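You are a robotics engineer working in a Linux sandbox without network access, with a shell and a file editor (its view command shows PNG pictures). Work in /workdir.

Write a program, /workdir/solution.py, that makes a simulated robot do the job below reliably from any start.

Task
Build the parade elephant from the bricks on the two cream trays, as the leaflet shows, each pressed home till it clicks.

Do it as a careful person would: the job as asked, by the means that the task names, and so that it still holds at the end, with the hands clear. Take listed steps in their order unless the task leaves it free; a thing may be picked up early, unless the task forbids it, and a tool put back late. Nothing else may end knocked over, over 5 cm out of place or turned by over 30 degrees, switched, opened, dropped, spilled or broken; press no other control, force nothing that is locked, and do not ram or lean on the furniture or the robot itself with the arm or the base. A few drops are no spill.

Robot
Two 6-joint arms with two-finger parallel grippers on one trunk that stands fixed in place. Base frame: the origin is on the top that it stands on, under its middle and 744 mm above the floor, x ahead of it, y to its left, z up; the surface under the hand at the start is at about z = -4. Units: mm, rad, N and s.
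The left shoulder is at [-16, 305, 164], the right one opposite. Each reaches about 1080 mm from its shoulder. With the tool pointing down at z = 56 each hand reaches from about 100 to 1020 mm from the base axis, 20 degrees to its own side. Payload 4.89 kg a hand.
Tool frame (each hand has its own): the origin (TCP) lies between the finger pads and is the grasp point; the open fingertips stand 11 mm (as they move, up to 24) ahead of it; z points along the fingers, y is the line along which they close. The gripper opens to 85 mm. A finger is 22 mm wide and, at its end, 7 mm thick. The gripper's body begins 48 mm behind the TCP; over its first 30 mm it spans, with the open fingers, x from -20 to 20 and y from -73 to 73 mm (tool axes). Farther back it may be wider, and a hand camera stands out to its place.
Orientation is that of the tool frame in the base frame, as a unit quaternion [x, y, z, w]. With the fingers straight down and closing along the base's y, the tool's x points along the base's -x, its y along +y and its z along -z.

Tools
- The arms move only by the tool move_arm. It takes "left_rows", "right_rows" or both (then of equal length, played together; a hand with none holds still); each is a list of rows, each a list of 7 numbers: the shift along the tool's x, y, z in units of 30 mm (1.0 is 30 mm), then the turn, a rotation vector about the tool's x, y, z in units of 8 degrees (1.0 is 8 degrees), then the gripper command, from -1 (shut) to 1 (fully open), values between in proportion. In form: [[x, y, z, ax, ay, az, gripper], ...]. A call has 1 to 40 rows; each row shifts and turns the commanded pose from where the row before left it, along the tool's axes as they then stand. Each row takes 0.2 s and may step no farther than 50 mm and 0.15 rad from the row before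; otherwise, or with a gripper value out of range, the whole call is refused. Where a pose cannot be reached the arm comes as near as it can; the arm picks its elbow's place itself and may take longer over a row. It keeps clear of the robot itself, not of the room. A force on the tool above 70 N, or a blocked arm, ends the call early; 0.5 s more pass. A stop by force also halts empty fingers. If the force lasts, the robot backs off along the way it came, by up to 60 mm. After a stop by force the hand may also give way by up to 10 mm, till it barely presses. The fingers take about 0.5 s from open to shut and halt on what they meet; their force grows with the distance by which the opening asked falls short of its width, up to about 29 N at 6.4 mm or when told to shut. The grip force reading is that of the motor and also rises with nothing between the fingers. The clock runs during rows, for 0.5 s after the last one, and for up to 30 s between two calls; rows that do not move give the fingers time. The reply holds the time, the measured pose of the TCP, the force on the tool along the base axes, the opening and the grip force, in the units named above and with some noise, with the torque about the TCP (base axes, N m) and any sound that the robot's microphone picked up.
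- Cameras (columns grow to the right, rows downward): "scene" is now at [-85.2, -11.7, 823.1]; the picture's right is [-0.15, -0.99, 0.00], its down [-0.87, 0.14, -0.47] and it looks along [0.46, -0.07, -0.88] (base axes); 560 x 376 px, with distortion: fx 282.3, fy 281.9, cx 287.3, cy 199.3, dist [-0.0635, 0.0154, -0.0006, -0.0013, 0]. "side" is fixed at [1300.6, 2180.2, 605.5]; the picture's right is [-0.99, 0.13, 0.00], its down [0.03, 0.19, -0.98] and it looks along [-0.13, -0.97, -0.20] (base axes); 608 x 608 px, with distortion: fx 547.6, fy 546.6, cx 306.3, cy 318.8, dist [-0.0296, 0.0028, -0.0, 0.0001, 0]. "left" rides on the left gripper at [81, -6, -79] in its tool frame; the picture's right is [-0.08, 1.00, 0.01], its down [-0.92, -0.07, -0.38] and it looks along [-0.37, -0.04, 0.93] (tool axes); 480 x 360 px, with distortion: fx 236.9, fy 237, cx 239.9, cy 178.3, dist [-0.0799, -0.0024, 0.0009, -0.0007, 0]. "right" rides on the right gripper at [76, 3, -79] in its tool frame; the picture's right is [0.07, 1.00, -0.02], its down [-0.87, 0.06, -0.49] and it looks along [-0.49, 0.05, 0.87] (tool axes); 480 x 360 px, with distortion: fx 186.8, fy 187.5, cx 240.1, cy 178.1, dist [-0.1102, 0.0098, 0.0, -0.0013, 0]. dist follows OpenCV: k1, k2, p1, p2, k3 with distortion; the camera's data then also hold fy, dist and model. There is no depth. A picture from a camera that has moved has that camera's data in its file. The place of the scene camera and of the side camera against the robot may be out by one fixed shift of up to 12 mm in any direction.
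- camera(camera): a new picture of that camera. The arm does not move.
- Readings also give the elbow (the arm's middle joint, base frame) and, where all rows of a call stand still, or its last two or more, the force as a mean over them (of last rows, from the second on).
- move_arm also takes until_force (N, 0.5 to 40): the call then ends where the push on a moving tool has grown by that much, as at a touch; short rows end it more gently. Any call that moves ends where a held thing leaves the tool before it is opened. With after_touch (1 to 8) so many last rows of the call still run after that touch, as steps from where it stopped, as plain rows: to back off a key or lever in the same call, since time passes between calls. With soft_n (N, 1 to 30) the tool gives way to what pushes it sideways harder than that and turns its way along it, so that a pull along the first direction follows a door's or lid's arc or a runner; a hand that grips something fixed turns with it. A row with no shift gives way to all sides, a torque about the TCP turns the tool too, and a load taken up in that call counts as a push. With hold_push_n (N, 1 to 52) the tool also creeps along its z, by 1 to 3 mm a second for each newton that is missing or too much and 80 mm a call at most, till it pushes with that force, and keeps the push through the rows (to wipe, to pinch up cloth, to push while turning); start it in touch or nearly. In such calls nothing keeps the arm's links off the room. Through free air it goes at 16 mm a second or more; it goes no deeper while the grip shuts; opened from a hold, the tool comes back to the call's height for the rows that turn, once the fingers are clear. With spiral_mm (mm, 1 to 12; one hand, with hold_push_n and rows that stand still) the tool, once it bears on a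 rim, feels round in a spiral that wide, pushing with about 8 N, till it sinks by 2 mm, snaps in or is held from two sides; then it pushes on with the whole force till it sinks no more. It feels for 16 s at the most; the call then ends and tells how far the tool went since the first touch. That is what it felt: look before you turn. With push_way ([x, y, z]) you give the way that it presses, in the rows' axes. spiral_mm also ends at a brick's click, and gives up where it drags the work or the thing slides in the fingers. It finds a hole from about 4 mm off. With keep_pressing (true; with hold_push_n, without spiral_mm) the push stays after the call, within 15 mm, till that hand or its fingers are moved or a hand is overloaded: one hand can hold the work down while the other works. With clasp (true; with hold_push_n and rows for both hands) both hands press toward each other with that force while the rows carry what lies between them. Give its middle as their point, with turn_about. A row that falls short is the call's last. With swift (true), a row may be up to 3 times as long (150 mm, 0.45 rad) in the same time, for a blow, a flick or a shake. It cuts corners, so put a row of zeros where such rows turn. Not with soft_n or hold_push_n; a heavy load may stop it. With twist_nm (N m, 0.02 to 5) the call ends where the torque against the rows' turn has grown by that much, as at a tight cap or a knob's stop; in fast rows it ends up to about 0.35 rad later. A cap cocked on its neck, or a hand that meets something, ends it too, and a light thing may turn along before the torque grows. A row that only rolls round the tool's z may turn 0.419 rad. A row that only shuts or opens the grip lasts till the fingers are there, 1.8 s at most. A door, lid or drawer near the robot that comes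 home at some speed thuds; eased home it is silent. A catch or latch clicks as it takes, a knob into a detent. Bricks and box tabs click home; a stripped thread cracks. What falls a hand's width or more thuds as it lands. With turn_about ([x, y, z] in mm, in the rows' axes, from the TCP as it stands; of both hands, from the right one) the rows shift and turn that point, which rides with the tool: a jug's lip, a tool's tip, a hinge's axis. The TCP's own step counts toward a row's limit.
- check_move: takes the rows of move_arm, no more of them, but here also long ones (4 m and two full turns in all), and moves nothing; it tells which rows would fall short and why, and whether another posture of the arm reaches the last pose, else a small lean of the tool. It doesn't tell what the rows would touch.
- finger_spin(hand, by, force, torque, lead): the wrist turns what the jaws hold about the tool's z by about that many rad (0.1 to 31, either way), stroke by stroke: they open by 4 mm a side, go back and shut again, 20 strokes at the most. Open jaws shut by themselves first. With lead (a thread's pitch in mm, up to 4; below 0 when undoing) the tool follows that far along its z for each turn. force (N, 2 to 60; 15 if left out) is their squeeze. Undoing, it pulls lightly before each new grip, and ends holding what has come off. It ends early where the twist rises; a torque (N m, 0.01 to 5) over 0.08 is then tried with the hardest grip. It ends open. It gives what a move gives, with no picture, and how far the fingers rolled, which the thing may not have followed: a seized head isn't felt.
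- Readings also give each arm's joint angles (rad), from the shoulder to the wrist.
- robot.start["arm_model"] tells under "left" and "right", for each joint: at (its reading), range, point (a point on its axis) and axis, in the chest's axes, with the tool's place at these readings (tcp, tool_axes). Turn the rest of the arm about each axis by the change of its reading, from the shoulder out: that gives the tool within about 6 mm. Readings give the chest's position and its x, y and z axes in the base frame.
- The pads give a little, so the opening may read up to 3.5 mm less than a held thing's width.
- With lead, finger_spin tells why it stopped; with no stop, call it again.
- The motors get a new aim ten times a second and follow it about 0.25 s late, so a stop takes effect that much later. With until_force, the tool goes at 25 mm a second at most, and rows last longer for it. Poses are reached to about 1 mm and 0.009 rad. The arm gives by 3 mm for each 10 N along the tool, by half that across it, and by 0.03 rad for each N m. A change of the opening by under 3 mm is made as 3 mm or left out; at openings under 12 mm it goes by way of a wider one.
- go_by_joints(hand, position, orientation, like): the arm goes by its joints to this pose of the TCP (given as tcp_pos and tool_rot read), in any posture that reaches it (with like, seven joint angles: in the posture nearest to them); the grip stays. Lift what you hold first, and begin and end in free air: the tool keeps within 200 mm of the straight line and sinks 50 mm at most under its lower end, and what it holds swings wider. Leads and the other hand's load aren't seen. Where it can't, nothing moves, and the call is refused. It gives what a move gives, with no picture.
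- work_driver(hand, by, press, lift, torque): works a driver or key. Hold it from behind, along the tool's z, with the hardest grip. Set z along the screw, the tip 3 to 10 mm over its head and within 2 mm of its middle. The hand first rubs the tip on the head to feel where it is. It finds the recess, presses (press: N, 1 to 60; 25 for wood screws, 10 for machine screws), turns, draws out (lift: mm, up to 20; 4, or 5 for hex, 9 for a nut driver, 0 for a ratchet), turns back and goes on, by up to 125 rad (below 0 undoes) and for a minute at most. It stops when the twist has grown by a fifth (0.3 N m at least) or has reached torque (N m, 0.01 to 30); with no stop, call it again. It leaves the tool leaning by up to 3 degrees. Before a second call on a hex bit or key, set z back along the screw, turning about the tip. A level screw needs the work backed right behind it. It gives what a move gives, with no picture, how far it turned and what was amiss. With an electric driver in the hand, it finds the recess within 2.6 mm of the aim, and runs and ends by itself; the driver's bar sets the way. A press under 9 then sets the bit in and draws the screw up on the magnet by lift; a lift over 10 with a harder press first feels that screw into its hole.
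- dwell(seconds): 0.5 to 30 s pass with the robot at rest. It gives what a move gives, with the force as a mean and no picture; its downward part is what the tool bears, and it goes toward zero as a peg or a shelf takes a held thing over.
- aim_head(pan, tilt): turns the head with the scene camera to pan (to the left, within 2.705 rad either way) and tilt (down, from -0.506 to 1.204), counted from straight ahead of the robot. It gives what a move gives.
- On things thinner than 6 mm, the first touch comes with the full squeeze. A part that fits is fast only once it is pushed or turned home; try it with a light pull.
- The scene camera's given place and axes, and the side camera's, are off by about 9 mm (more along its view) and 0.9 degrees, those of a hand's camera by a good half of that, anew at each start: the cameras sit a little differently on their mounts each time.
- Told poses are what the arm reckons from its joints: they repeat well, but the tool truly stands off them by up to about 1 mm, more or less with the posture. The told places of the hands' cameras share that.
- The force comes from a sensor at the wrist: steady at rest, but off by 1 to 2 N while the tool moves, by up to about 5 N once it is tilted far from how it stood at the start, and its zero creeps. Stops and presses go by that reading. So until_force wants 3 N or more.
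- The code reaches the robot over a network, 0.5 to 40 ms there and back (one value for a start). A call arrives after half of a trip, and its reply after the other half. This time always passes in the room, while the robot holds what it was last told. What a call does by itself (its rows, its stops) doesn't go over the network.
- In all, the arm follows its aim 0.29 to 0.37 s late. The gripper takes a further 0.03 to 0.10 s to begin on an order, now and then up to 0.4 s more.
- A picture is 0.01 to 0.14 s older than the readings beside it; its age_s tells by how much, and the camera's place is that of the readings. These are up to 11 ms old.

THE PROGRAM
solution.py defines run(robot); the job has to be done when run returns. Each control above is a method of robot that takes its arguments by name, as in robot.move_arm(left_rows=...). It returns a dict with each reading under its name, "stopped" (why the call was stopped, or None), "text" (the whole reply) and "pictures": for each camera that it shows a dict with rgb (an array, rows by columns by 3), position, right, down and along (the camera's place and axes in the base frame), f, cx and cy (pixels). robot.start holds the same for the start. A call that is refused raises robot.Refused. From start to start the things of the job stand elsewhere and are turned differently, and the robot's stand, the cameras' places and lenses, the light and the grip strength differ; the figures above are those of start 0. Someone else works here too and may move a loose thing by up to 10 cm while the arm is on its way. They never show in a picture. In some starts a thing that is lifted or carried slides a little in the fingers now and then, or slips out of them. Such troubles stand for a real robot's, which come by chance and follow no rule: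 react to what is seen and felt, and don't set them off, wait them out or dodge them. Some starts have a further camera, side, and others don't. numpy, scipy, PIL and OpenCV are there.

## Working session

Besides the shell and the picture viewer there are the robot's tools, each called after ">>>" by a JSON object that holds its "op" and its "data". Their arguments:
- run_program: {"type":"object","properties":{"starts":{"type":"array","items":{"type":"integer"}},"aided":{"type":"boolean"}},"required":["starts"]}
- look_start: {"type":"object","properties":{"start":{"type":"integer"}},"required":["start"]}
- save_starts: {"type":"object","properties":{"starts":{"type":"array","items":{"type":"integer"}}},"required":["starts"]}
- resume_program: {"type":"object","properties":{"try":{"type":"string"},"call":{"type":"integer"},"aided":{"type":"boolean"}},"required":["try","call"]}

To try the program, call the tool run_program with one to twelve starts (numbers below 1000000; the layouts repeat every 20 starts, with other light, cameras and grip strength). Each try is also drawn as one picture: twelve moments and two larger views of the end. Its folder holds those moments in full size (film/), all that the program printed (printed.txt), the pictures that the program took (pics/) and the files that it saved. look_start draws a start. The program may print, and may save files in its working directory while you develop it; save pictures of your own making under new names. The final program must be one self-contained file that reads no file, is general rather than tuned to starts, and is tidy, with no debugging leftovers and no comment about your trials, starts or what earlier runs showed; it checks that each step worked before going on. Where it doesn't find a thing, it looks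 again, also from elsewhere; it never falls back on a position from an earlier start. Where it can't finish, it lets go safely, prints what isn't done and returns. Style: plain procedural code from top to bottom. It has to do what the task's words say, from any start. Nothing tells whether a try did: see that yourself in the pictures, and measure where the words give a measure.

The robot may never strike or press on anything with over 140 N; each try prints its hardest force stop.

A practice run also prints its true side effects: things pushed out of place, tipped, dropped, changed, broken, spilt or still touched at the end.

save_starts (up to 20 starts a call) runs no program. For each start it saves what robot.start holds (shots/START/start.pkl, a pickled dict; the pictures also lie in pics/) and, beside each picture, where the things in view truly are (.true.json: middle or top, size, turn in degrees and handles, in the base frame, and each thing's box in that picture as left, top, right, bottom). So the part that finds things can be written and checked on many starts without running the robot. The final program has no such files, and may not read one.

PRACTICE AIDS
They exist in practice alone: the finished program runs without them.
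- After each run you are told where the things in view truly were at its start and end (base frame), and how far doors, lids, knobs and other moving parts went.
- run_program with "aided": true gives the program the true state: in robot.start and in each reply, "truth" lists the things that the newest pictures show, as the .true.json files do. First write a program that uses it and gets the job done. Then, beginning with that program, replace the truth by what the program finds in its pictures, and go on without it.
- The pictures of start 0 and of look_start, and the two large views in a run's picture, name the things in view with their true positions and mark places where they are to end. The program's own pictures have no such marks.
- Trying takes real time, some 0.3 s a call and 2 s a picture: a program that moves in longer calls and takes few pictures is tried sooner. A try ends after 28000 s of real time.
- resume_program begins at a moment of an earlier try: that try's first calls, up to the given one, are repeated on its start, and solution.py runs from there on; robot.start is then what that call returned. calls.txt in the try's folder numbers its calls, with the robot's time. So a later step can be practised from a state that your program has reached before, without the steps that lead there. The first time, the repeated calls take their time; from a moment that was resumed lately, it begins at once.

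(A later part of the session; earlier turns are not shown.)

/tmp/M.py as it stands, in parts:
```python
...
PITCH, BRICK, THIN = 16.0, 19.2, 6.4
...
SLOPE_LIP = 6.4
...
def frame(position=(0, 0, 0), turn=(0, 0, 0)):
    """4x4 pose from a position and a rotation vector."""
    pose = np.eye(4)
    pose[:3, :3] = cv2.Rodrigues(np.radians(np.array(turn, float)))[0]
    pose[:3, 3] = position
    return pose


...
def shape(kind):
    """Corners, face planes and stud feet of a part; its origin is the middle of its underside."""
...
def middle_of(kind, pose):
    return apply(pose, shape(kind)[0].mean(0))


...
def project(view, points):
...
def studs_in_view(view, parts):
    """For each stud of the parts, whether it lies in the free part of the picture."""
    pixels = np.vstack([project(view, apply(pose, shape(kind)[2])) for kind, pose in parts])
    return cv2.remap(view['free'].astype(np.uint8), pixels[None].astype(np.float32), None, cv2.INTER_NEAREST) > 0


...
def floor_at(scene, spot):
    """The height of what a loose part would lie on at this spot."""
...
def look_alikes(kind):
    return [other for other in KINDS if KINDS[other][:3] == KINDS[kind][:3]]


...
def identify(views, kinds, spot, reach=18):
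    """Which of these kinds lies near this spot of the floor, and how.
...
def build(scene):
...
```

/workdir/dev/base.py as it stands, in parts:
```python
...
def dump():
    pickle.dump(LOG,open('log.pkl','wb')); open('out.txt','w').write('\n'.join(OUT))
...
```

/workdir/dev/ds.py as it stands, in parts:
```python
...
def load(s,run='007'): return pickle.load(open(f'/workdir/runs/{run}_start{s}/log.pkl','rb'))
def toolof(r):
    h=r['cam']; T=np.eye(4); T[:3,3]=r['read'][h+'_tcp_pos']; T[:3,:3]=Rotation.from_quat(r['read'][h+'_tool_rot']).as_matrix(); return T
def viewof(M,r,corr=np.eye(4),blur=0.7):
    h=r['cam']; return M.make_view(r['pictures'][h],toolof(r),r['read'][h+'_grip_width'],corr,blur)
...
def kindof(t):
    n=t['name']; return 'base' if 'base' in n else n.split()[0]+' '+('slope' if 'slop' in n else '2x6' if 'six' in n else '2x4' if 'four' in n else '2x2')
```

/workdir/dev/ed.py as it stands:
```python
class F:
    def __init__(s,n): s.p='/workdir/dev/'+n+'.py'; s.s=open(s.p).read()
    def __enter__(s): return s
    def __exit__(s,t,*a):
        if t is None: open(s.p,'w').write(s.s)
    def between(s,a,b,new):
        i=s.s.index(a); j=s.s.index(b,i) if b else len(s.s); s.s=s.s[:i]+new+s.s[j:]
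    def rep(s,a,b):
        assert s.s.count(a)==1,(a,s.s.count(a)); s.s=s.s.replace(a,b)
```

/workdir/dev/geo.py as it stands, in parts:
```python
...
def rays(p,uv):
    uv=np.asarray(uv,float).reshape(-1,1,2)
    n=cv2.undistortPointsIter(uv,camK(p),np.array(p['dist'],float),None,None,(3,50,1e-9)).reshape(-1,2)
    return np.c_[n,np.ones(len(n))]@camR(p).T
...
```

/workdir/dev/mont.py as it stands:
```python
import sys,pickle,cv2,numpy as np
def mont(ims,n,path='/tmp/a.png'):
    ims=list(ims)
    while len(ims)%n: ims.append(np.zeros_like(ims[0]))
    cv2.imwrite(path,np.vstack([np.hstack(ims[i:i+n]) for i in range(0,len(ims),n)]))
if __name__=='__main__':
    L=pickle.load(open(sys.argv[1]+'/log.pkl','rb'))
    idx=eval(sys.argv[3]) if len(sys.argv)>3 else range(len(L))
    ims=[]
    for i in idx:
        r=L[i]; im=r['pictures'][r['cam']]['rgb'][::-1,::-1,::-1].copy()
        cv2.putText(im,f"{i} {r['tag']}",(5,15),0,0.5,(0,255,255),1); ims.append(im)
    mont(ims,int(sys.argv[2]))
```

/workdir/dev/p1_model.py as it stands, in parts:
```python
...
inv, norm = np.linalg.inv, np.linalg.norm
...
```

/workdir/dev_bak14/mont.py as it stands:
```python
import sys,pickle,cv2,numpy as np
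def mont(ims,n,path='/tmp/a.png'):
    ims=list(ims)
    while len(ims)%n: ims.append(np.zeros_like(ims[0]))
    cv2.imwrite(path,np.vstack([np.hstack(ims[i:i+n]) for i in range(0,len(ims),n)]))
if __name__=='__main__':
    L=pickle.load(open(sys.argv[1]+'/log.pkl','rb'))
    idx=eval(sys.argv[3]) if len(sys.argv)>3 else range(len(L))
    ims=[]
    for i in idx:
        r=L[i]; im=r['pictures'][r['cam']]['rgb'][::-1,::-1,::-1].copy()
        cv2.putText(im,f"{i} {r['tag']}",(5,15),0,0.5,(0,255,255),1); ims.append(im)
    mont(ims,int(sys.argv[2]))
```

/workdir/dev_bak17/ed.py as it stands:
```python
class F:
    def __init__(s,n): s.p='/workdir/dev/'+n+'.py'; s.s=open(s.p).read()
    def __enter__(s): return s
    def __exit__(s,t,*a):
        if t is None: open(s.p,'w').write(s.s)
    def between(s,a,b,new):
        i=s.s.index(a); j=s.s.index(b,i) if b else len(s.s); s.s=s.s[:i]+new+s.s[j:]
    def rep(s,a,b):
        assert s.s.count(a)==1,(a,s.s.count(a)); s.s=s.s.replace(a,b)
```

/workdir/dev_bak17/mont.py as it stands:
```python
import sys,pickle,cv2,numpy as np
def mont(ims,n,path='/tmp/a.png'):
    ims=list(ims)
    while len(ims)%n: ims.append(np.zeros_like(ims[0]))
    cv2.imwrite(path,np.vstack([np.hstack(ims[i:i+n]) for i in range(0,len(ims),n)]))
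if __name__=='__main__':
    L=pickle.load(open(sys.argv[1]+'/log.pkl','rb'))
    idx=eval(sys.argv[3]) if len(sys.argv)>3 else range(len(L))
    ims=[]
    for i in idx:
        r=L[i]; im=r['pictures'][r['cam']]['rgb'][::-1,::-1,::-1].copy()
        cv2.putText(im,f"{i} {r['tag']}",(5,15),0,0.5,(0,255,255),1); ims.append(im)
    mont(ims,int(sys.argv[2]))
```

```bash
cd /workdir; python3 - <<'E'
import pickle,glob,numpy as np,re
L=pickle.load(open('/workdir/runs/027_start29/log.pkl','rb'))
for i in list(range(72,76))+list(range(95,104))+[144,145,146,148,149,150,151,152,197,198,199,200,201,202]:
    print(i,L[i]['cam'],L[i]['tag'],[(t['name'][:6],t['centre'],t['yaw'],t['tilt']) for t in L[i]['truth'] if abs(t['centre'][1])<80])
del L
for d in sorted(glob.glob('runs/027_*')+glob.glob('runs/022_*')+glob.glob('runs/017_*')):
    L=pickle.load(open(d+'/log.pkl','rb'))
    g=[e['read'][e['cam']+'_grip_force'] for e in L if e['tag']=='seat']
    z=[float(m[1].split()[2]) for m in re.finditer(r'PRESS \w+ \w+ \(.*?\) \[(.*?)\] 1',open(d+'/out.txt').read())]
    print(d,np.median(g),np.round(sorted(z)[:5],1)); del L
E
```

```text
72 right pre [('green ', [350.0, 12.0, -1.0], 36.0, 0)]
73 right seat [('green ', [350.0, 12.0, -1.0], 36.0, 0), ('grey t', [309.0, -16.0, 46.0], -145.0, 1)]
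74 right seat [('green ', [350.0, 12.0, -1.0], 36.0, 0), ('grey t', [311.0, -16.0, 15.0], -144.0, 0)]
75 right inspect [('green ', [350.0, 13.0, -1.0], 36.0, 0), ('grey t', [311.0, -15.0, 12.0], -144.0, 0)]
95 left seat [('green ', [350.0, 13.0, -1.0], 36.0, 0), ('grey t', [311.0, -15.0, 12.0], -144.0, 0), ('grey t', [360.0, 21.0, 52.0], -54.0, 0)]
96 left seat [('green ', [350.0, 13.0, -1.0], 36.0, 0), ('grey t', [311.0, -15.0, 12.0], -144.0, 0), ('grey t', [363.0, 21.0, 16.0], -54.0, 0)]
97 left seat [('green ', [350.0, 12.0, -1.0], 36.0, 0), ('grey t', [311.0, -16.0, 12.0], -144.0, 0), ('grey t', [363.0, 21.0, 14.0], -54.0, 0)]
98 left seat [('green ', [350.0, 12.0, -1.0], 36.0, 0), ('grey t', [311.0, -16.0, 12.0], -144.0, 0), ('grey t', [363.0, 21.0, 14.0], -54.0, 0)]
99 left seat [('green ', [350.0, 11.0, -1.0], 36.0, 0), ('grey t', [311.0, -17.0, 12.0], -144.0, 0), ('grey t', [363.0, 20.0, 14.0], -54.0, 0)]
100 left seat [('green ', [351.0, 11.0, -1.0], 36.0, 0), ('grey t', [312.0, -16.0, 12.0], -144.0, 0), ('grey t', [364.0, 21.0, 14.0], -54.0, 0)]
101 left seat [('green ', [352.0, 13.0, -1.0], 36.0, 0), ('grey t', [313.0, -15.0, 12.0], -144.0, 0), ('grey t', [365.0, 22.0, 14.0], -54.0, 0)]
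102 left seat [('green ', [353.0, 13.0, -1.0], 36.0, 0), ('grey t', [314.0, -15.0, 12.0], -144.0, 0), ('grey t', [366.0, 23.0, 15.0], -54.0, 0)]
103 left seat [('green ', [354.0, 14.0, -1.0], 36.0, 0), ('grey t', [315.0, -14.0, 12.0], -144.0, 0), ('grey t', [367.0, 23.0, 15.0], -54.0, 0)]
144 left seat [('green ', [373.0, 15.0, -1.0], 35.0, 0), ('grey t', [334.0, -13.0, 12.0], -145.0, 0), ('grey t', [387.0, 24.0, 14.0], -55.0, 0)]
145 left seat [('green ', [374.0, 14.0, -1.0], 35.0, 0), ('grey t', [334.0, -13.0, 12.0], -145.0, 0), ('grey t', [387.0, 23.0, 14.0], -55.0, 0)]
146 left inspect [('green ', [374.0, 14.0, -1.0], 35.0, 0), ('grey t', [334.0, -13.0, 12.0], -145.0, 0), ('grey t', [387.0, 23.0, 12.0], -55.0, 0)]
148 left seat [('green ', [374.0, 14.0, -1.0], 35.0, 0), ('grey t', [334.0, -13.0, 12.0], -145.0, 0), ('grey t', [426.0, 50.0, 52.0], -56.0, 0), ('grey t', [387.0, 23.0, 12.0], -55.0, 0)]
149 left seat [('green ', [374.0, 14.0, -1.0], 35.0, 0), ('grey t', [334.0, -14.0, 12.0], -145.0, 0), ('grey t', [426.0, 50.0, 15.0], -55.0, 0), ('grey t', [387.0, 23.0, 12.0], -55.0, 0)]
150 left seat [('green ', [374.0, 14.0, -1.0], 35.0, 0), ('grey t', [335.0, -14.0, 12.0], -145.0, 0), ('grey t', [427.0, 50.0, 15.0], -55.0, 0), ('grey t', [387.0, 23.0, 12.0], -55.0, 0)]
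151 left seat [('green ', [374.0, 14.0, -1.0], 35.0, 0), ('grey t', [335.0, -14.0, 12.0], -145.0, 0), ('grey t', [427.0, 50.0, 15.0], -55.0, 0), ('grey t', [387.0, 23.0, 12.0], -55.0, 0)]
152 left seat [('green ', [374.0, 14.0, -1.0], 35.0, 0), ('grey t', [335.0, -14.0, 12.0], -145.0, 0), ('grey t', [427.0, 50.0, 15.0], -55.0, 0), ('grey t', [387.0, 23.0, 12.0], -55.0, 0)]
197 left seat [('green ', [383.0, 13.0, -1.0], 33.0, 0), ('grey t', [343.0, -14.0, 12.0], -147.0, 0), ('grey t', [436.0, 48.0, 15.0], -57.0, 0), ('grey t', [396.0, 21.0, 12.0], -57.0, 0)]
198 left seat [('green ', [382.0, 12.0, -1.0], 33.0, 0), ('grey t', [342.0, -14.0, 12.0], -147.0, 0), ('grey t', [436.0, 47.0, 15.0], -57.0, 0), ('grey t', [396.0, 21.0, 12.0], -57.0, 0)]
199 left seat [('green ', [382.0, 11.0, -1.0], 33.0, 0), ('grey t', [342.0, -15.0, 12.0], -147.0, 0), ('grey t', [436.0, 45.0, 15.0], -57.0, 0), ('grey t', [395.0, 19.0, 12.0], -57.0, 0)]
200 left seat [('green ', [382.0, 11.0, -1.0], 33.0, 0), ('grey t', [342.0, -15.0, 12.0], -147.0, 0), ('grey t', [436.0, 45.0, 15.0], -57.0, 0), ('grey t', [396.0, 19.0, 12.0], -57.0, 0)]
201 left seat [('green ', [382.0, 11.0, -1.0], 33.0, 0), ('grey t', [342.0, -15.0, 12.0], -147.0, 0), ('grey t', [436.0, 45.0, 15.0], -57.0, 0), ('grey t', [396.0, 19.0, 12.0], -57.0, 0)]
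202 left seat [('green ', [382.0, 11.0, -1.0], 33.0, 0), ('grey t', [342.0, -15.0, 12.0], -147.0, 0), ('grey t', [436.0, 45.0, 15.0], -57.0, 0), ('grey t', [396.0, 19.0, 12.0], -57.0, 0)]
runs/017_start10 43.8 [-0.1  0.1  0.1  0.2  0.2]
runs/017_start11 35.7 [-1.  -0.3 -0.3 -0.1  0.1]
runs/017_start20 23.8 [-6.8 -5.9 -5.4 -4.7 -4.4]
runs/017_start3 26.8 [0.  0.  0.2 0.2 0.3]
runs/017_start5 33.8 [0.1 0.2 0.2 0.2 0.2]
runs/017_start8 40.7 [-0.1  0.1  0.1  0.2  0.2]
runs/022_start14 42.8 [0.1 0.2 0.2 0.2 0.2]
runs/022_start15 28.7 [-0.9 -0.6 -0.   0.   0. ]
runs/022_start16 23.75 [-0.8 -0.6 -0.1 -0.1  0.1]
runs/022_start17 25.9 [-0.2  0.1  0.2  0.2  0.2]
runs/022_start18 31.85 [-0.9 -0.5  0.1  0.2  0.2]
runs/022_start24 30.9 [-1.1 -0.   0.  -0.   0.2]
runs/027_start21 43.8 [0.  0.1 0.2 0.2 0.4]
runs/027_start23 23.7 [0.2 0.4 0.4 0.4 0.5]
runs/027_start26 29.7 [-0.2 -0.2  0.3  0.4  0.4]
runs/027_start29 40.8 [0.  0.2 0.2 0.4 0.6]
runs/027_start32 24.95 [-0.2 -0.1 -0.   0.   0.1]
runs/027_start35 23.9 [-6.8 -2.4 -2.3 -1.9 -1.9]
```

```bash
cd /workdir; grep -n "top \|=====" runs/027_start29/out.txt | head; rm -f /tmp/a.png; python3 dev/mont.py runs/027_start29 2 "[96,97,150,151]"; ls runs/027_start29/film | head -20; sed -n '424,432p;563,571p' runs/027_start29/calls.txt
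```

```text
77:[59|267] ===== 2 grey 2x2 -3 0 0
99:[75|331] ===== 2 grey 2x2 1 0 0
311:[146|570]   top [16.   0.  29.7] 20 [ 0.04 -0.24 -4.38  0.1  -0.33  0.23] 0.00 1
312:[146|571] ===== 2 grey 2x2 4 0 0
508:[203|741]   top [64.   0.  29.7] 20 [-0.33 -1.46 -4.58  0.08  0.14  0.23] 0.00 1
510:[203|745]   top [60.   0.  29.7] 26 [-0.37 -0.23 -4.28  0.08  0.14  0.23] 0.00 2
511:[203|746] ===== 3 grey 2x2 -3 0 1
526:[207|768] ===== 3 grey 2x2 1 0 1
539:[211|790] ===== 3 grey 2x2 4 0 1
559:[217|835] ===== 4 grey 2x2 4 0 2
00_0s.png
01_72s.png
02_160s.png
03_313s.png
04_608s.png
05_839s.png
06_1154s.png
07_1584s.png
08_2208s.png
09_2600s.png
10_3059s.png
11_3551s.png
424 653.0 s move_arm
425 654.9 s move_arm
426 656.7 s move_arm
427 656.8 s camera
428 661.9 s move_arm
429 664.5 s move_arm
430 667.3 s move_arm
431 670.3 s move_arm
432 670.3 s camera
563 948.8 s move_arm
564 948.8 s camera
565 951.4 s move_arm
566 953.0 s move_arm
567 954.7 s move_arm
568 955.7 s move_arm
569 957.7 s move_arm
570 960.0 s move_arm
571 961.2 s move_arm
```

View /tmp/a.png

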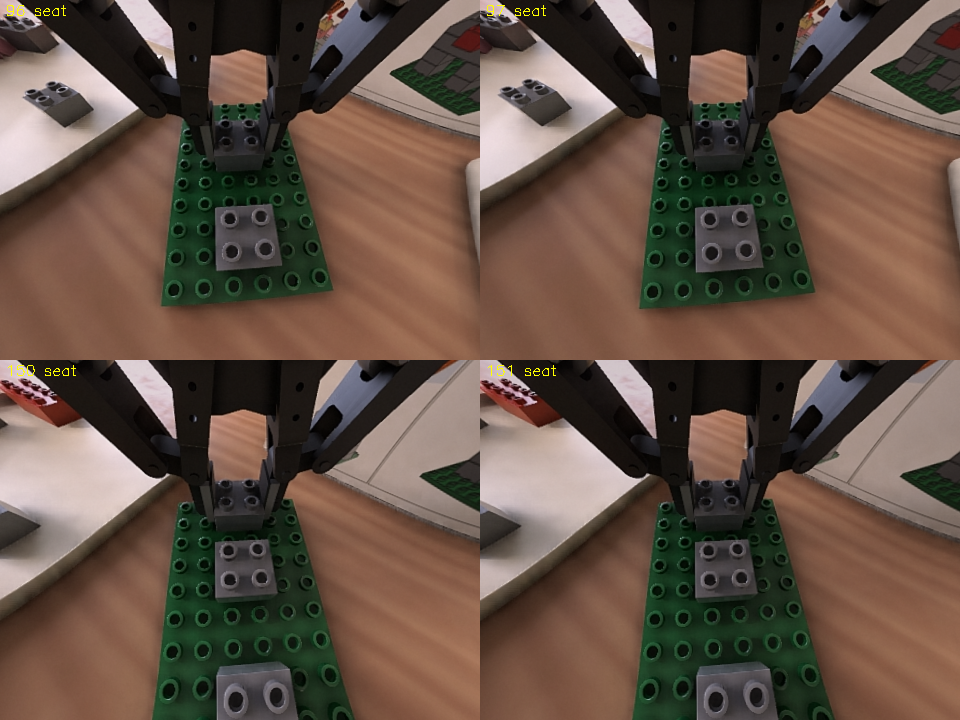

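```bash
cd /workdir; head -8 runs/027_start29/out.txt | cut -c1-200; for d in runs/027_* runs/022_* runs/018_* runs/017_* runs/016_*; do echo $d $(grep -E "calib" $d/out.txt | sed -E 's/^\[[0-9|]+\] //; s/\[ */[/g' | awk '{ if ($1=="calib") printf "(n%s e%s z%s) ", $2,$3,$6; else printf "-> %s;  ", $(NF-1)}'); done
```

```text
[1|7] seek plate [259.18  -7.73  -7.3   -0.8    0.49  35.22] 0.72
[6|22] calib 5 0.07 [256.9   -1.72  -6.6    0.     0.    35.43]
[6|26] calibrated [ 2.91 -2.11  3.42  0.62  0.37  0.31] -10.37 0.65
[7|31] seek plate [351.57   7.91  -8.93  -0.92  -0.12  35.65] 0.72
[12|46] calib 5 0.07 [350.02  12.96  -6.45   0.     0.    36.4 ]
[12|50] calibrated [ 6.09  0.05 -1.33  0.11  0.24 -0.77] -5.71 1.00
[22|82] SURVEY [('grey 2x6', [352.0, -378.0]), ('grey 2x4', [242.0, -252.0]), ('orange plate', [332.0, -170.0]), ('red 2x4', [444.0, 346.0]), ('grey 2x2', [210.0, 276.0]), ('grey 2x2', [236.0, -166.0]
[23|87] inspect grey 2x2 [ 444.56 -279.47   30.3 ] 0.79
runs/027_start21 (n5 e0.09 z-8.36) -> -6.77; (n5 e0.16 z-7.25) -> -6.81;
runs/027_start23 (n5 e0.07 z-7.64) -> -7.65; (n5 e0.06 z-8.96) -> -7.78;
runs/027_start26 (n5 e0.09 z-1.01) -> 0.34; (n5 e0.07 z-0.16) -> -0.06;
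runs/027_start29 (n5 e0.07 z-6.6) -> -10.37; (n5 e0.07 z-6.45) -> -5.71;
runs/027_start32 (n5 e0.09 z-4.03) -> -4.16; (n5 e0.07 z-4.2) -> -4.06;
runs/027_start35 (n5 e0.07 z-1.94) -> -0.82; (n5 e0.09 z-0.14) -> -0.52;
runs/022_start14 (n5 e0.06 z-2.53) -> -1.05; (n5 e0.10 z-1.73) -> -0.85;
runs/022_start15 (n5 e0.08 z-2.41) -> -0.68; (n5 e0.11 z-1.9) -> -1.61;
runs/022_start16 (n5 e0.09 z-8.73) -> -9.00; (n5 e0.10 z-11.16) -> -9.20;
runs/022_start17 (n5 e0.06 z-7.03) -> -5.78; (n5 e0.10 z-7.62) -> -6.28;
runs/022_start18 (n5 e0.09 z-2.96) -> -2.15; (n5 e0.12 z-3.45) -> -2.27;
runs/022_start24 (n5 e0.09 z-3.92) -> -3.26; (n5 e0.08 z-4.54) -> -2.86;
runs/018_start12 (n5 e0.07 z-4.88) -> -4.42; (n5 e0.08 z-5.31) -> -4.24;
runs/018_start13 (n4 e0.13 z-6.49) -> -6.02; (n5 e0.15 z-6.31) -> -6.02;
runs/018_start14 (n5 e0.07 z-2.24) -> -1.05; (n5 e0.12 z-2.35) -> -0.75;
runs/018_start15 (n5 e0.07 z-2.4) -> -0.68; (n5 e0.11 z-2.53) -> -1.71;
runs/017_start10 (n5 e0.08 z-8.52) -> -7.92; (n5 e0.11 z-7.66) -> -7.76;
runs/017_start11 (n5 e0.10 z-10.54) -> -8.81; (n5 e0.10 z-8.37) -> -8.06;
runs/017_start20 (n5 e0.13 z-4.8) -> -3.86; (n5 e0.09 z-3.4) -> -3.36;
runs/017_start3 (n5 e0.11 z-8.59) -> -7.47; (n5 e0.09 z-9.23) -> -8.17;
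runs/017_start5 (n5 e0.09 z-7.5) -> -6.37; (n5 e0.07 z-7.13) -> -6.31;
runs/017_start8 (n5 e0.11 z-3.33) -> -2.42; (n5 e0.08 z-2.41) -> -1.97;
runs/016_start1 (n5 e0.07 z-6.69) -> -6.31; (n5 e0.08 z-7.09) -> -6.11;
runs/016_start19 (n5 e0.08 z-1.93) -> -0.76; (n5 e0.09 z-1.24) -> -0.92;
runs/016_start2 (n5 e0.16 z-2.51) -> -2.88; (n5 e0.11 z-3.29) -> -2.28;
runs/016_start6 (n5 e0.08 z-1.98) -> 0.34; (n5 e0.08 z-0.49) -> -0.06;
runs/016_start7 (n4 e0.12 z-1.38) -> 0.34; (n5 e0.06 z1.06) -> 0.28;
runs/016_start9 (n5 e0.13 z-6.41) -> -6.03; (n5 e0.08 z-5.69) -> -6.06;
```

```bash
cd /workdir; cat dev/mont.py dev/lib.py dev/t16.py; python3 - <<'E'
import pickle,numpy as np,glob
for d in sorted(glob.glob('runs/027_*')):
    L=pickle.load(open(d+'/log.pkl','rb'))
    seen={}
    for i,e in enumerate(L):
        if e['tag']!='inspect': continue
        p=e['pictures'][e['cam']]; c=np.array(p['position']); a=np.array(p['along'])
        for t in e['truth']:
            v=np.array(t['centre'])-c
            if t['tilt']>5 and np.linalg.norm(v)<200 and v@a/np.linalg.norm(v)>0.85: seen.setdefault((t['name'],tuple(np.round(np.array(t['centre'])/10)*10),round(t['tilt']/10)*10),[]).append(i)
    print(d)
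    for k,v in seen.items(): print('  ',k[0],np.array(k[1]),k[2],v[:6])
    del L
E
```

```text
import sys,pickle,cv2,numpy as np
def mont(ims,n,path='/tmp/a.png'):
    ims=list(ims)
    while len(ims)%n: ims.append(np.zeros_like(ims[0]))
    cv2.imwrite(path,np.vstack([np.hstack(ims[i:i+n]) for i in range(0,len(ims),n)]))
if __name__=='__main__':
    L=pickle.load(open(sys.argv[1]+'/log.pkl','rb'))
    idx=eval(sys.argv[3]) if len(sys.argv)>3 else range(len(L))
    ims=[]
    for i in idx:
        r=L[i]; im=r['pictures'][r['cam']]['rgb'][::-1,::-1,::-1].copy()
        cv2.putText(im,f"{i} {r['tag']}",(5,15),0,0.5,(0,255,255),1); ims.append(im)
    mont(ims,int(sys.argv[2]))
import types,sys
def build(*parts):
    m=types.ModuleType('M'); src=''.join(open('/workdir/dev/'+p+'.py').read() for p in parts)
    open('/tmp/M.py','w').write(src); exec(compile(src,'/tmp/M.py','exec'),m.__dict__); sys.modules['M']=m; return m
import sys,re,glob; sys.path.insert(0,'/workdir/dev')
import lib; M=lib.build('p1_model','p2_find')
from M import *
from ds import *
for d in sys.argv[1:]:
    L=pickle.load(open(d+'/log.pkl','rb')); S=pickle.load(open(d+'/states.pkl','rb')); ls=open(d+'/out.txt').read().split('\n')
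    for k,l in enumerate(ls):
        m=re.match(r'\[(\d+)\|(\d+)\] FALLEN (\w+ \w+) \[(.*?)\]',l)
        if not m: continue
        i=int(m[1])-1; sc=pickle.loads(S[max(c for c in S if c<=int(m[2]))])
        V=[viewof(M,r,r['corr'],r['blur']) for r in L[i-1:i+1]]
        p=L[i-1]['part']; spot=middle_of(p['kind'],p['pose'])[:2]
        t=time.time(); f1=identify(V[:1],look_alikes(m[3]),(*spot,floor_at(sc,spot))); f=identify(V,look_alikes(m[3]),(*spot,floor_at(sc,spot)))
        print(d[5:],i,'old',l.split()[-1],'| one',f1['kind'],'%.2f'%f1['likeness'],'| two',f['kind'],middle_of(f['kind'],f['pose']),f['pose'][:3,2],'%.2f'%f['likeness'],'%.0fs'%(time.time()-t))
runs/027_start21
runs/027_start23
   grey two-by-six brick [ 260. -330.   10.] 160 [30]
   grey two-by-six brick [ 260. -340.   10.] 180 [32]
   grey two-by-six brick [ 250. -350.   10.] 180 [34, 35, 38, 39, 41, 42]
   grey two-by-six brick [ 250. -360.   10.] 180 [47, 48, 50, 85, 98, 99]
   yellow two-by-two brick [340. 290.  10.] 150 [72, 73]
   red two-by-four brick [ 300. -430.   10.] 90 [77, 85, 98, 99, 100, 101]
runs/027_start26
   grey two-by-two brick [ 350. -380.   20.] 30 [26]
   grey two-by-six brick [ 300. -300.   20.] 10 [48]
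   grey two-by-two sloped brick [230. 310.  10.] 140 [52, 70]
   yellow two-by-two brick [150. 190.  20.] 30 [76, 156, 228, 229]
   grey two-by-six brick [ 280. -290.   20.] 10 [80, 164, 165]
   grey two-by-two sloped brick [230. 320.  10.] 140 [86, 87, 98, 99, 118, 119]
runs/027_start29
   grey two-by-two sloped brick [ 320. -290.   10.] 140 [59, 60, 71]
   yellow two-by-two brick [ 310. -200.   10.] 150 [59, 75, 87, 217, 258, 259]
   grey two-by-two sloped brick [ 310. -300.    0.] 140 [75, 76, 87, 88]
   pink two-by-two sloped brick [330. 360.   0.] 140 [203, 211]
   grey two-by-six brick [ 340. -400.   20.] 170 [222, 223, 234, 235, 246, 247]
runs/027_start32
   grey two-by-two brick [300. 260.  20.] 140 [28, 49]
   pink two-by-two sloped brick [360. 310.  20.] 90 [28, 30, 49, 68, 80, 81]
   red two-by-four brick [390. 420.  20.] 90 [44]
   grey two-by-two brick [300. 260.  10.] 180 [68, 69, 80, 81, 93, 94]
   grey two-by-six brick [320. -60.  20.] 10 [117]
runs/027_start35
   grey two-by-six brick [ 400. -360.   20.] 90 [26, 28, 77, 78]
   pink two-by-two sloped brick [ 400. -220.   20.] 90 [28]
   red two-by-four brick [ 310. -390.   20.] 90 [40, 85, 86]
   grey two-by-six brick [450. 220.  20.] 10 [80]
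   red two-by-four brick [ 400. -380.   20.] 180 [88, 89, 100, 101, 112, 113]
   red two-by-four brick [400. -90.  80.] 180 [130, 131]
```

```bash
cd /workdir; cat dev/ds.py; rm -f /tmp/a.png; cat > dev/t21.py <<'E'
# crops of fallen parts
import sys; sys.path.insert(0,'/workdir/dev')
import lib; M=lib.build('p1_model','p2_find')
from M import *
from ds import *
from mont import mont
ims=[]
for d,items in [('23',[(47,'six'),(98,'red two')]),('32',[(68,'grey two-by-two b'),(80,'pink')]),('35',[(88,'red two'),(77,'six'),(85,'red two')]),('26',[(86,'grey two-by-two s'),(87,'grey two-by-two s')]),('29',[(222,'six'),(75,'grey two-by-two s'),(59,'yellow')])]:
    L=pickle.load(open('runs/027_start%s/log.pkl'%d,'rb'))
    for i,n in items:
        r=L[i]; v=viewof(M,r,r['corr'],r['blur'])
        t=[t for t in r['truth'] if n in t['name'] and t['tilt']>20][0]
        x,y=project(v,t['centre'])
        im=cv2.getRectSubPix(v['rgb'].astype(np.uint8),(130,110),(float(x),float(y)))[::-1,::-1,::-1]
        ims.append(cv2.resize(im,None,fx=2.5,fy=2.5,interpolation=cv2.INTER_CUBIC))
    del L
mont(ims,4)
E
python3 dev/t21.py
```

```text
import pickle,numpy as np,cv2,time
from scipy.spatial.transform import Rotation
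np.set_printoptions(precision=2,suppress=True,linewidth=200)
STARTS=(0,1,2,4,6,7,9,13,15,17,18,19)
def load(s,run='007'): return pickle.load(open(f'/workdir/runs/{run}_start{s}/log.pkl','rb'))
def toolof(r):
    h=r['cam']; T=np.eye(4); T[:3,3]=r['read'][h+'_tcp_pos']; T[:3,:3]=Rotation.from_quat(r['read'][h+'_tool_rot']).as_matrix(); return T
def viewof(M,r,corr=np.eye(4),blur=0.7):
    h=r['cam']; return M.make_view(r['pictures'][h],toolof(r),r['read'][h+'_grip_width'],corr,blur)
def show(a,k=3): return cv2.resize(np.clip(a,0,255).astype('uint8')[::-1,::-1,::-1],None,fx=k,fy=k,interpolation=cv2.INTER_NEAREST)
def pad(a,h,w):
    o=np.zeros((h,w,3),'uint8'); a=a[:h,:w]; o[:a.shape[0],:a.shape[1]]=a; return o
def kindof(t):
    n=t['name']; return 'base' if 'base' in n else n.split()[0]+' '+('slope' if 'slop' in n else '2x6' if 'six' in n else '2x4' if 'four' in n else '2x2')
```

View /tmp/a.png

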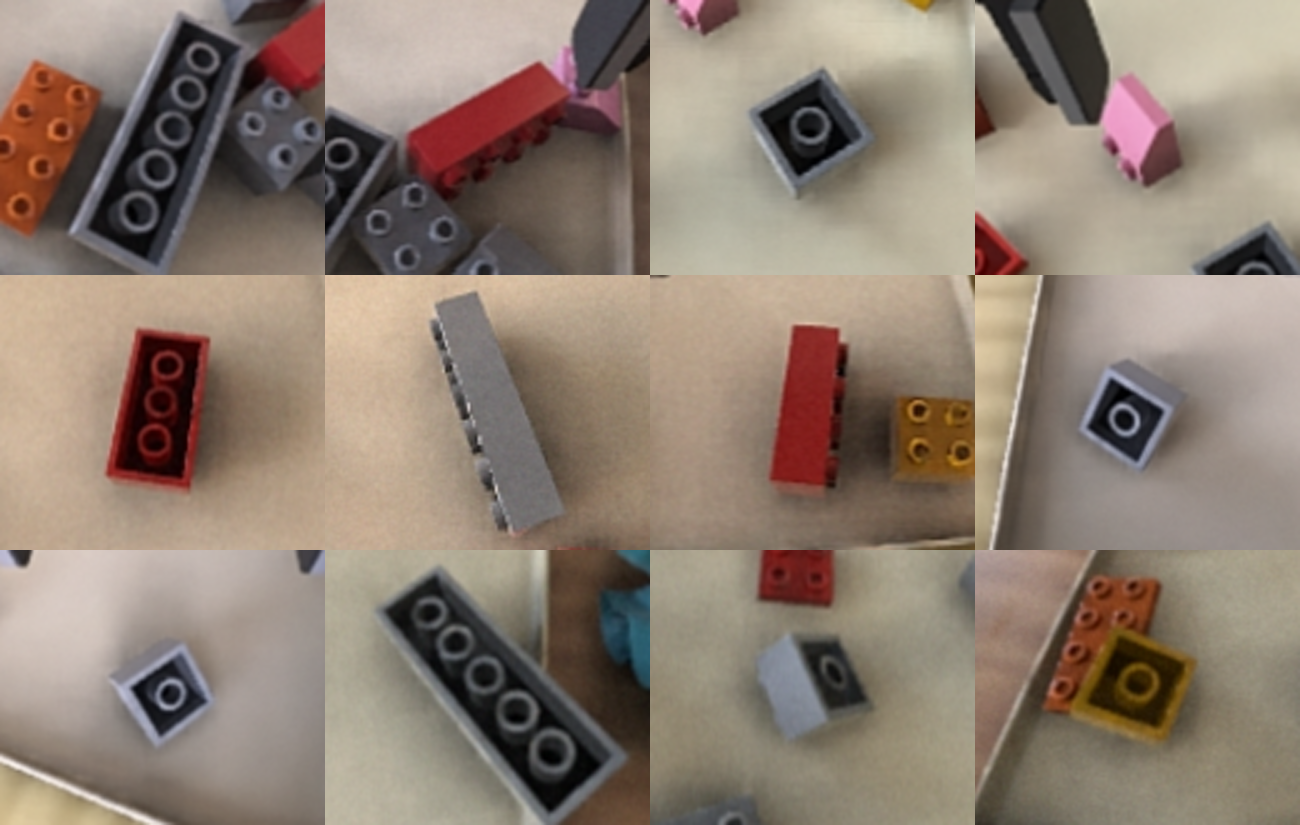

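```bash
cd /workdir/dev; cat > /tmp/e.py <<'E'
from ed import F
with F('p1_model') as f:
    f.rep("SLOPE_LIP = 6.4\n", "WALL, TUBE, SLOPE_LIP = 2.8, (4.2, 6.3), 6.4\n")
    f.rep("""    foot = studs[0, 2]
    rise =""", """    if origin[2] < 0:
        under = np.isfinite(depth) & (shade == planes[:, 2].argmin())
        inward = shape(kind)[0].max(0)[:2] - np.abs(origin[:2] + rays[under, :2] * depth[under, None])
        from_tube = norm(inward - np.maximum(np.round(inward / PITCH), 1) * PITCH, axis=-1)
        shade[under] = np.where((inward.min(-1) > WALL) & ((from_tube < TUBE[0]) | (from_tube > TUBE[1])), 9, shade[under])
    foot = studs[0, 2]
    rise =""")
E
PYTHONPATH=. python3 /tmp/e.py; cd ..; cat > dev/t22.py <<'E'
# collects pairs of inspect views of parts that do not stand upright -> /tmp/fallen.pkl
import sys,glob; sys.path.insert(0,'/workdir/dev')
import lib; M=lib.build('p1_model','p2_find')
from M import *
from ds import *
out=[]
for d in sorted(glob.glob('runs/027_*')):
    L=pickle.load(open(d+'/log.pkl','rb')); S=pickle.load(open(d+'/states.pkl','rb')); sc=pickle.loads(S[min(S)]); done=set()
    for i in range(1,len(L)):
        a,b=L[i-1],L[i]
        if not(a['tag']==b['tag']=='inspect' and a['cam']==b['cam']) or norm(toolof(a)[:3,:3]-toolof(b)[:3,:3])<0.5: continue
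        V=None
        for t in b['truth']:
            if t['tilt']<5 or t not in a['truth']: continue
            key=(t['name'],tuple(np.round(np.array(t['centre'])/10)))
            if key in done: continue
            V=V or [viewof(M,r,r['corr'],r['blur']) for r in (a,b)]
            if all(studs_in_view(v,[('grey 2x2',frame(np.array(t['centre'])-(0,0,19)))]).all() and norm((v['pose'][:3,3]-t['centre'])[:2])<125 for v in V):
                done.add(key); sc['table']=[x for x in sc['arms'] if x['name']==a['cam']][0]['table']
                out.append((d[9:],i,t,a,b,floor_at(sc,t['centre'][:2])))
    del L
pickle.dump(out,open('/workdir/dev/fallen.pkl','wb')); print(len(out))
E
python3 dev/t22.py; cat > dev/t23.py <<'E'
import sys,glob; sys.path.insert(0,'/workdir/dev')
import lib; M=lib.build('p1_model','p2_find')
from M import *
from ds import *
res=[]
for d,i,t,a,b,floor in pickle.load(open('/workdir/dev/fallen.pkl','rb')):
    V=[viewof(M,r,r['corr'],r['blur']) for r in (a,b)]; k=kindof(t); spot=(t['centre'][0]+5,t['centre'][1]-4,floor)
    t0=time.time(); f1=identify(V[:1],look_alikes(k),spot); f=identify(V,look_alikes(k),spot); res.append(f)
    print(d,i,k,t['tilt'],'| one',f1['kind'],'%.2f'%f1['likeness'],'| two',f['kind'],middle_of(f['kind'],f['pose'])-t['centre'],'tilt %.0f'%np.degrees(np.arccos(f['pose'][2,2].clip(-1,1))),'%.2f'%f['likeness'],'%.0fs'%(time.time()-t0))
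pickle.dump(res,open('/tmp/res.pkl','wb'))
E
python3 dev/t23.py
```

```text
17
start23 35 grey 2x6 180 | one grey 2x6 0.45 | two grey 2x6 [-0.43 -0.32  2.32] tilt 180 0.83 38s
start23 48 grey 2x6 180 | one grey 2x6 0.44 | two grey 2x6 [-0.23 -0.13  2.32] tilt 180 0.83 35s
start23 73 yellow 2x2 147 | one yellow 2x2 0.26 | two yellow 2x2 [-1.05  0.38  2.27] tilt 146 0.80 15s
start23 100 red 2x4 90 | one red 2x4 0.36 | two red 2x4 [1.46 1.28 0.12] tilt 90 0.79 14s
start26 87 grey slope 140 | one grey slope 0.45 | two grey slope [-0.91  1.77  2.94] tilt 139 0.90 12s
start26 165 grey 2x6 11 | one grey 2x6 0.57 | two grey 2x6 [ 0.12  0.25 -2.5 ] tilt 11 0.79 34s
start26 229 yellow 2x2 26 | one yellow 2x2 0.63 | two yellow 2x2 [-0.52  0.9  -1.56] tilt 25 0.84 10s
start29 60 grey slope 136 | one grey 2x2 0.38 | two grey slope [1.84 0.4  2.31] tilt 135 0.66 13s
start29 76 grey slope 140 | one grey slope 0.59 | two grey slope [ 0.86 -0.42  2.89] tilt 139 0.86 13s
start29 223 grey 2x6 171 | one grey 2x6 0.39 | two grey 2x6 [0.02 0.51 2.07] tilt 170 0.81 47s
start29 463 yellow 2x2 148 | one yellow 2x2 0.49 | two yellow 2x2 [0.15 0.22 2.01] tilt 147 0.86 11s
start32 69 grey 2x2 180 | one grey slope 0.46 | two grey 2x2 [0.45 1.25 2.94] tilt 180 0.82 14s
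start32 160 pink slope 90 | one pink slope 0.45 | two pink slope [ 2.47 -0.67  0.74] tilt 90 0.90 9s
start35 78 grey 2x6 90 | one grey 2x6 0.24 | two grey 2x6 [ 0.59 -2.92  0.38] tilt 90 0.76 24s
start35 78 red 2x4 90 | one red 2x4 0.11 | two red 2x4 [0.09 0.82 0.38] tilt 90 0.75 19s
start35 89 red 2x4 180 | one red 2x4 0.54 | two red 2x4 [0.42 0.01 2.58] tilt 180 0.83 12s
start35 131 red 2x4 180 | one red 2x4 0.49 | two red 2x4 [  5.06  -3.88 -53.12] tilt 90 0.59 13s
```

```bash
cd /workdir; grep -h -B2 -A1 STOPPED runs/027_start26/out.txt | cut -c1-330 | tail -22; echo; awk '/DROPPED red plate|DROPPED pink/,/DROPPED red 2x4/' runs/027_start23/out.txt | grep -v beside | cut -c1-150 | head -20;  grep -B4 -A1 "NOT TAKEN" runs/027_start23/out.txt | grep -v beside | cut -c1-150 | head -30; python3 - <<'E'
import pickle
L=pickle.load(open('/workdir/runs/027_start21/log.pkl','rb'))
last=None
for i,e in enumerate(L):
    t=[(t['centre'],t['tilt']) for t in e['truth'] if 'six' in t['name']]
    if t and t!=last: print(i,t); last=t
E
grep DROPPED runs/027_start21/out.txt
```

```text
[277|1491] FALLEN grey slope [113.56 332.46   9.27] [-0.03  1.    0.03] 0.84
[277|1491] inspect grey slope [ 113.81  323.51 -116.56] 0.84
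[277|1881] STOPPED stopped in row 10 (left hand): the arm was blocked (arm near the robot's body); the commanded pose is now the measured one
[278|1884] inspect grey 2x2 [117.61 336.52   0.37] 0.78
--
[285|2213] FALLEN grey slope [113.78 332.49   9.13] [-0.02  1.    0.06] 0.84
[285|2213] inspect grey slope [ 113.97  323.55 -121.14] 0.84
[285|2615] STOPPED stopped in row 10 (left hand): the arm was blocked (arm near the robot's body); the commanded pose is now the measured one
[286|2618] inspect grey slope [ 118.54  340.09 -179.75] 0.77
--
[293|3027] FALLEN grey slope [117.26 332.83  16.24] [-0.  1. -0.] 0.84
[293|3027] inspect grey slope [ 117.3   323.87 -127.16] 0.84
[293|3477] STOPPED stopped in row 11 (left hand): the arm was blocked (arm near the robot's body); the commanded pose is now the measured one
[294|3480] inspect grey slope [ 116.9   339.96 -179.69] 0.72
--
[301|3895] inspect grey slope [ 116.9   323.98 -130.9 ] 0.84
[301|3962] grasp (90, 4, np.float64(11.800000000000004), 5, 55, np.float64(1.3)) False
[301|3963] STOPPED stopped in row 9 (left hand): the arm was blocked (arm near the robot's body); the commanded pose is now the measured one
[301|4294] STOPPED stopped in row 11 (left hand): the arm was blocked (arm near the robot's body); the commanded pose is now the measured one
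[302|4297] inspect grey slope [ 118.92  339.96 -179.98] 0.80

[26|112] DROPPED pink slope [420. 196.]
[27|115] inspect red plate [460.82 129.17  88.45] 0.91
[27|116] grasp (270, 0, 1.2, 5, 0, np.float64(18.5)) True
[28|118]   pre [ 0.08 -0.35 -0.   -0.    0.   -0.32] 0.85
[28|121]   gripped 31.60 [ 0.01 -0.47  0.18  0.    0.11  0.06]
[28|125] HEARD thud
[28|125] DROPPED red plate [468. 132.]
[29|130] inspect red 2x4 [ 396.43 -404.86   23.61] 0.87
[29|131] grasp (0, 0, 6.5, 5, 0, np.float64(22.9)) True
[30|133]   pre [-0.01 -0.23 -0.    0.   -0.   -0.1 ] 0.83
[30|136]   gripped 31.60 [-0.47  0.41 -0.15  0.02 -0.11 -0.04]
[30|140] HEARD thud
[30|140] DROPPED red 2x4 [ 404. -396.]
[30|140] DROPPED red 2x4 [ 404. -396.]
[31|143] inspect orange plate [ 242.59 -294.92  166.37] 0.80
[31|144] grasp (180, 0, 1.2, 5, 15, np.float64(15.0)) False
[32|146]   pre [ 0.07  0.1  -0.   -0.   -0.   -0.31] 0.81
[32|147]   NOT TAKEN [  5.63  -0.57 -21.36   0.03  -0.2    0.03]
[33|151] inspect orange plate [ 244.45 -297.05  164.62] 0.83
[33|152] grasp (180, 0, 1.2, 5, 15, np.float64(13.8)) False
[34|154]   pre [ 0.13  0.1  -0.   -0.   -0.    0.15] 0.82
[34|155]   NOT TAKEN [  3.14   0.64 -13.54   0.07  -0.05  -0.19]
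[35|159] inspect orange plate [ 248.88 -305.97  155.93] 0.85
[36|162] FALLEN orange plate [ 248.81 -306.11   -0.58] [0. 0. 1.] 0.82
[36|162] inspect orange plate [ 248.81 -306.11  155.78] 0.82
[36|163] grasp (180, 0, 1.2, 5, 15, np.float64(13.3)) False
[37|165]   pre [ 0.39  0.07 -0.   -0.    0.   -0.03] 0.82
[37|166]   NOT TAKEN [  5.08   0.39 -20.06   0.08   0.03  -0.23]
[37|242] grasp (0, 0, 1.2, 5, -25, np.float64(9.4)) False
[38|244]   pre [ 0.04  1.24 -0.   -0.   -0.   -0.7 ] 0.77
[38|245]   NOT TAKEN [ -7.79   0.31 -19.39  -0.09   0.33   0.03]
[39|253] inspect orange plate [ 248.81 -305.97  155.85] 0.87
--
[40|256] inspect orange plate [ 248.81 -306.09  155.8 ] 0.85
[40|257] grasp (180, 0, 1.2, 5, 15, np.float64(13.3)) False
[41|259]   pre [ 0.15 -0.12 -0.   -0.    0.   -0.37] 0.81
[41|260]   NOT TAKEN [  5.08  -0.31 -19.96  -0.11  -0.05   0.13]
[42|264] inspect orange plate [ 248.8  -305.79  155.91] 0.85
--
[43|267] inspect orange plate [ 248.88 -305.9   155.81] 0.83
[43|268] grasp (180, 0, 1.2, 5, 15, np.float64(13.3)) False
[44|270]   pre [ 0.17 -0.01 -0.   -0.    0.   -0.2 ] 0.82
[44|271]   NOT TAKEN [  4.95   0.26 -19.47  -0.04   0.05  -0.21]
0 [([479.0, -218.0, 9.0], 0)]
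24 [([426.0, -129.0, 16.0], 165)]
[24|97] DROPPED grey 2x6 [ 452. -220.]
[26|110] DROPPED grey slope [ 388. -348.]
[28|125] DROPPED pink slope [420. 324.]
[30|138] DROPPED red plate [276. 164.]
[32|153] DROPPED red 2x4 [ 452. -364.]
```

```bash
cd /workdir; rm -f /tmp/a.png; python3 dev/mont.py runs/027_start26 2 "[275,276,277,278]"; awk '/===== 8 grey slope/,0' runs/027_start26/out.txt | grep -v beside | cut -c1-200 | head -24
```

```text
[237|1167] ===== 8 grey slope 4 0 4
[238|1170] inspect grey slope [228.18 322.71  57.63] 0.41
[239|1173] FALLEN grey slope [222.54 325.97  13.11] [-0.86  0.52 -0.02] 0.51
[239|1173] inspect grey slope [230.21 321.35 -27.11] 0.51
[249|1207] SURVEY [('orange plate', [269.0, -311.0]), ('grey 2x2', [246.0, 318.0]), ('red plate', [286.0, 192.0])]
[250|1210] inspect grey slope [227.3  315.88 -27.23] 0.42
[251|1213] FALLEN grey slope [224.63 316.88  17.77] [0.23 0.09 0.97] 0.43
[251|1213] inspect grey slope [222.55 316.08 147.63] 0.43
[261|1247] SURVEY [('orange plate', [269.0, -311.0]), ('grey 2x2', [206.0, 314.0]), ('red plate', [286.0, 192.0])]
[262|1252] inspect grey slope [ 219.44  309.95 -119.35] 0.33
[263|1257] FALLEN grey 2x2 [220.57 316.36   8.51] [-0.86  0.45 -0.24] 0.46
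[263|1257] inspect grey 2x2 [228.85 312.06  53.94] 0.46
[273|1291] SURVEY [('orange plate', [268.0, -310.0]), ('grey 2x2', [134.0, 342.0]), ('red plate', [286.0, 192.0])]
[274|1298] inspect grey slope [119.82 339.33 179.35] 0.85
[275|1417] inspect grey slope [116.71 337.35  90.51] 0.84
[276|1484] inspect grey slope [ 117.31  339.98 -179.34] 0.75
[277|1491] FALLEN grey slope [113.56 332.46   9.27] [-0.03  1.    0.03] 0.84
[277|1491] inspect grey slope [ 113.81  323.51 -116.56] 0.84
[277|1881] STOPPED stopped in row 10 (left hand): the arm was blocked (arm near the robot's body); the commanded pose is now the measured one
[278|1884] inspect grey 2x2 [117.61 336.52   0.37] 0.78
[279|1891] FALLEN grey slope [117.64 332.97  16.24] [-0.01  1.    0.  ] 0.77
[279|1891] inspect grey slope [ 117.72  324.01 -127.03] 0.77
[280|2018] inspect grey slope [ 117.11  339.84 -179.16] 0.73
[281|2025] FALLEN grey slope [112.23 332.63  11.02] [-0.05  1.    0.08] 0.83
```

View /tmp/a.png

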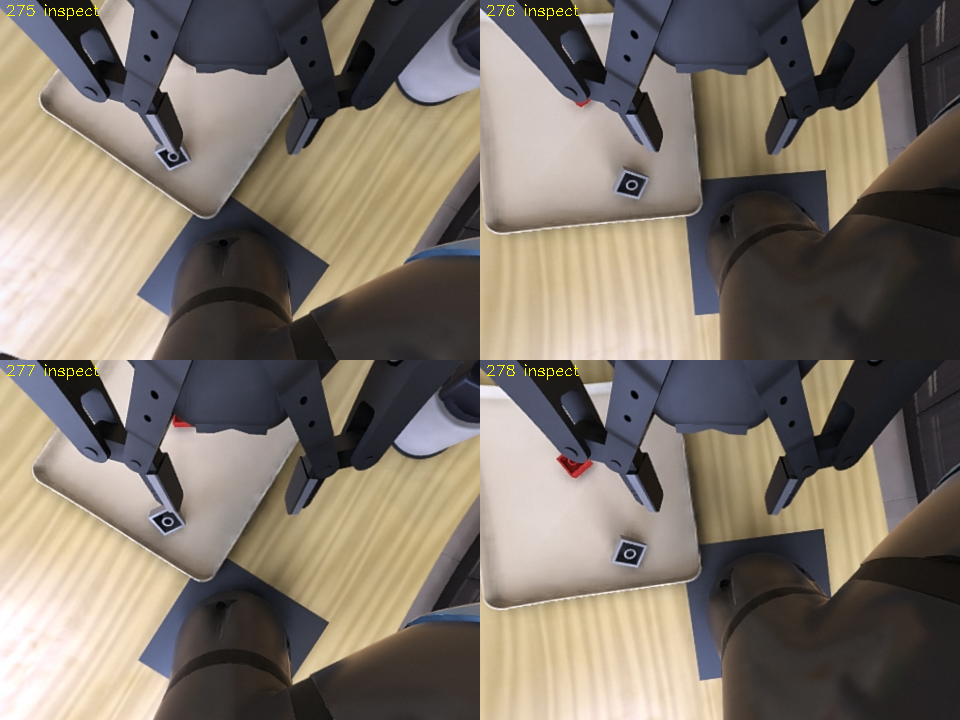

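```bash
cd /workdir; cat dev/t14.py; cat dev/t9.py; grep -h SURVEY runs/027_start21/out.txt | cut -c1-60 | head -12
```

```text
# offline survey: t14.py RUN... ; prints candidates with scores against the truth
import sys,re; sys.path.insert(0,'/workdir/dev')
import lib; M=lib.build('p1_model','p2_find','p3_move','p4_job')
from M import *
from ds import *
M.say=lambda *a:None; M.take_turn=lambda s,a:s.update(table=a['table']); M.go=lambda *a:True
_br=M.best_rectangles
def br(e,l,w,c,o=0.0):
    r=_br(e,l,w,c+2,o)
    if l<150: print('   ',l,w,' '.join('%s%.2f'%('| ' if i==c else '',s)+('' if 0.6<s and i<c else str(p.astype(int).tolist())) for i,(s,p,y) in enumerate(r)))
    return r[:c]
M.best_rectangles=br
for d in sys.argv[1:]:
    print(d)
    L=pickle.load(open(d+'/log.pkl','rb')); S=pickle.load(open(d+'/states.pkl','rb')); sc=pickle.loads(S[min(S)])
    n=int(re.search(r'\[(\d+)\|\d+\] SURVEY',open(d+'/out.txt').read())[1])
    it=iter(L[n-10:n]); 
    def lk(arm):
        r=next(it); return viewof(M,r,r['corr'],r['blur'])
    M.look=lk; sc['surveys']=0; sc['loose']=[]
    M.survey(sc)
import sys; sys.path.insert(0,'/workdir/dev')
import lib; M=lib.build('p1_model','p2_find')
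from M import *
from ds import *
L=pickle.load(open(sys.argv[1]+'/log.pkl','rb')); first=int(sys.argv[2]); side=-1 if L[first]['cam']=='right' else 1
table=float([l for l in open(sys.argv[1]+'/out.txt') if 'calibrated' in l][0].split()[-2])
V=[viewof(M,r,r['corr'],r['blur']) for r in L[first:first+5]]
col,known=top_view(V,table+13); tray=find_tray(col,known,side)
cream=np.median(col[known&(tray_depth(tray,GRID)>10)],0)
E=colour_evidence(col,cream)
sl=(slice(10,320),slice(60,360) if side<0 else slice(340,640))
a=show(np.exp(col)[sl],2); b=show(np.dstack([E['grey'][sl]*255]*3),2)
cv2.imwrite('/tmp/a.png',np.hstack([a,b]))
[22|82] SURVEY [('grey 2x6', [482.0, -222.0]), ('grey 2x4', 
[42|185] SURVEY [('grey 2x6', [430.0, -138.0]), ('grey 2x4',
[95|503] SURVEY [('grey 2x6', [414.0, 196.0]), ('grey 2x4', 
[107|543] SURVEY [('grey 2x6', [404.0, 178.0]), ('grey 2x4',
[119|583] SURVEY [('grey 2x6', [418.0, -154.0]), ('grey 2x4'
[131|623] SURVEY [('grey 2x6', [424.0, 214.0]), ('grey 2x4',
[143|663] SURVEY [('grey 2x6', [26.0, -176.0]), ('grey 2x4',
[155|703] SURVEY [('grey 2x6', [430.0, -138.0]), ('grey 2x4'
[167|743] SURVEY [('grey 2x6', [434.0, -118.0]), ('grey 2x4'
[179|783] SURVEY [('grey 2x6', [12.0, -160.0]), ('grey 2x4',
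[189|833] SURVEY [('grey 2x6', [414.0, 196.0]), ('grey 2x4',
[201|873] SURVEY [('grey 2x6', [46.0, -146.0]), ('grey 2x4',
```

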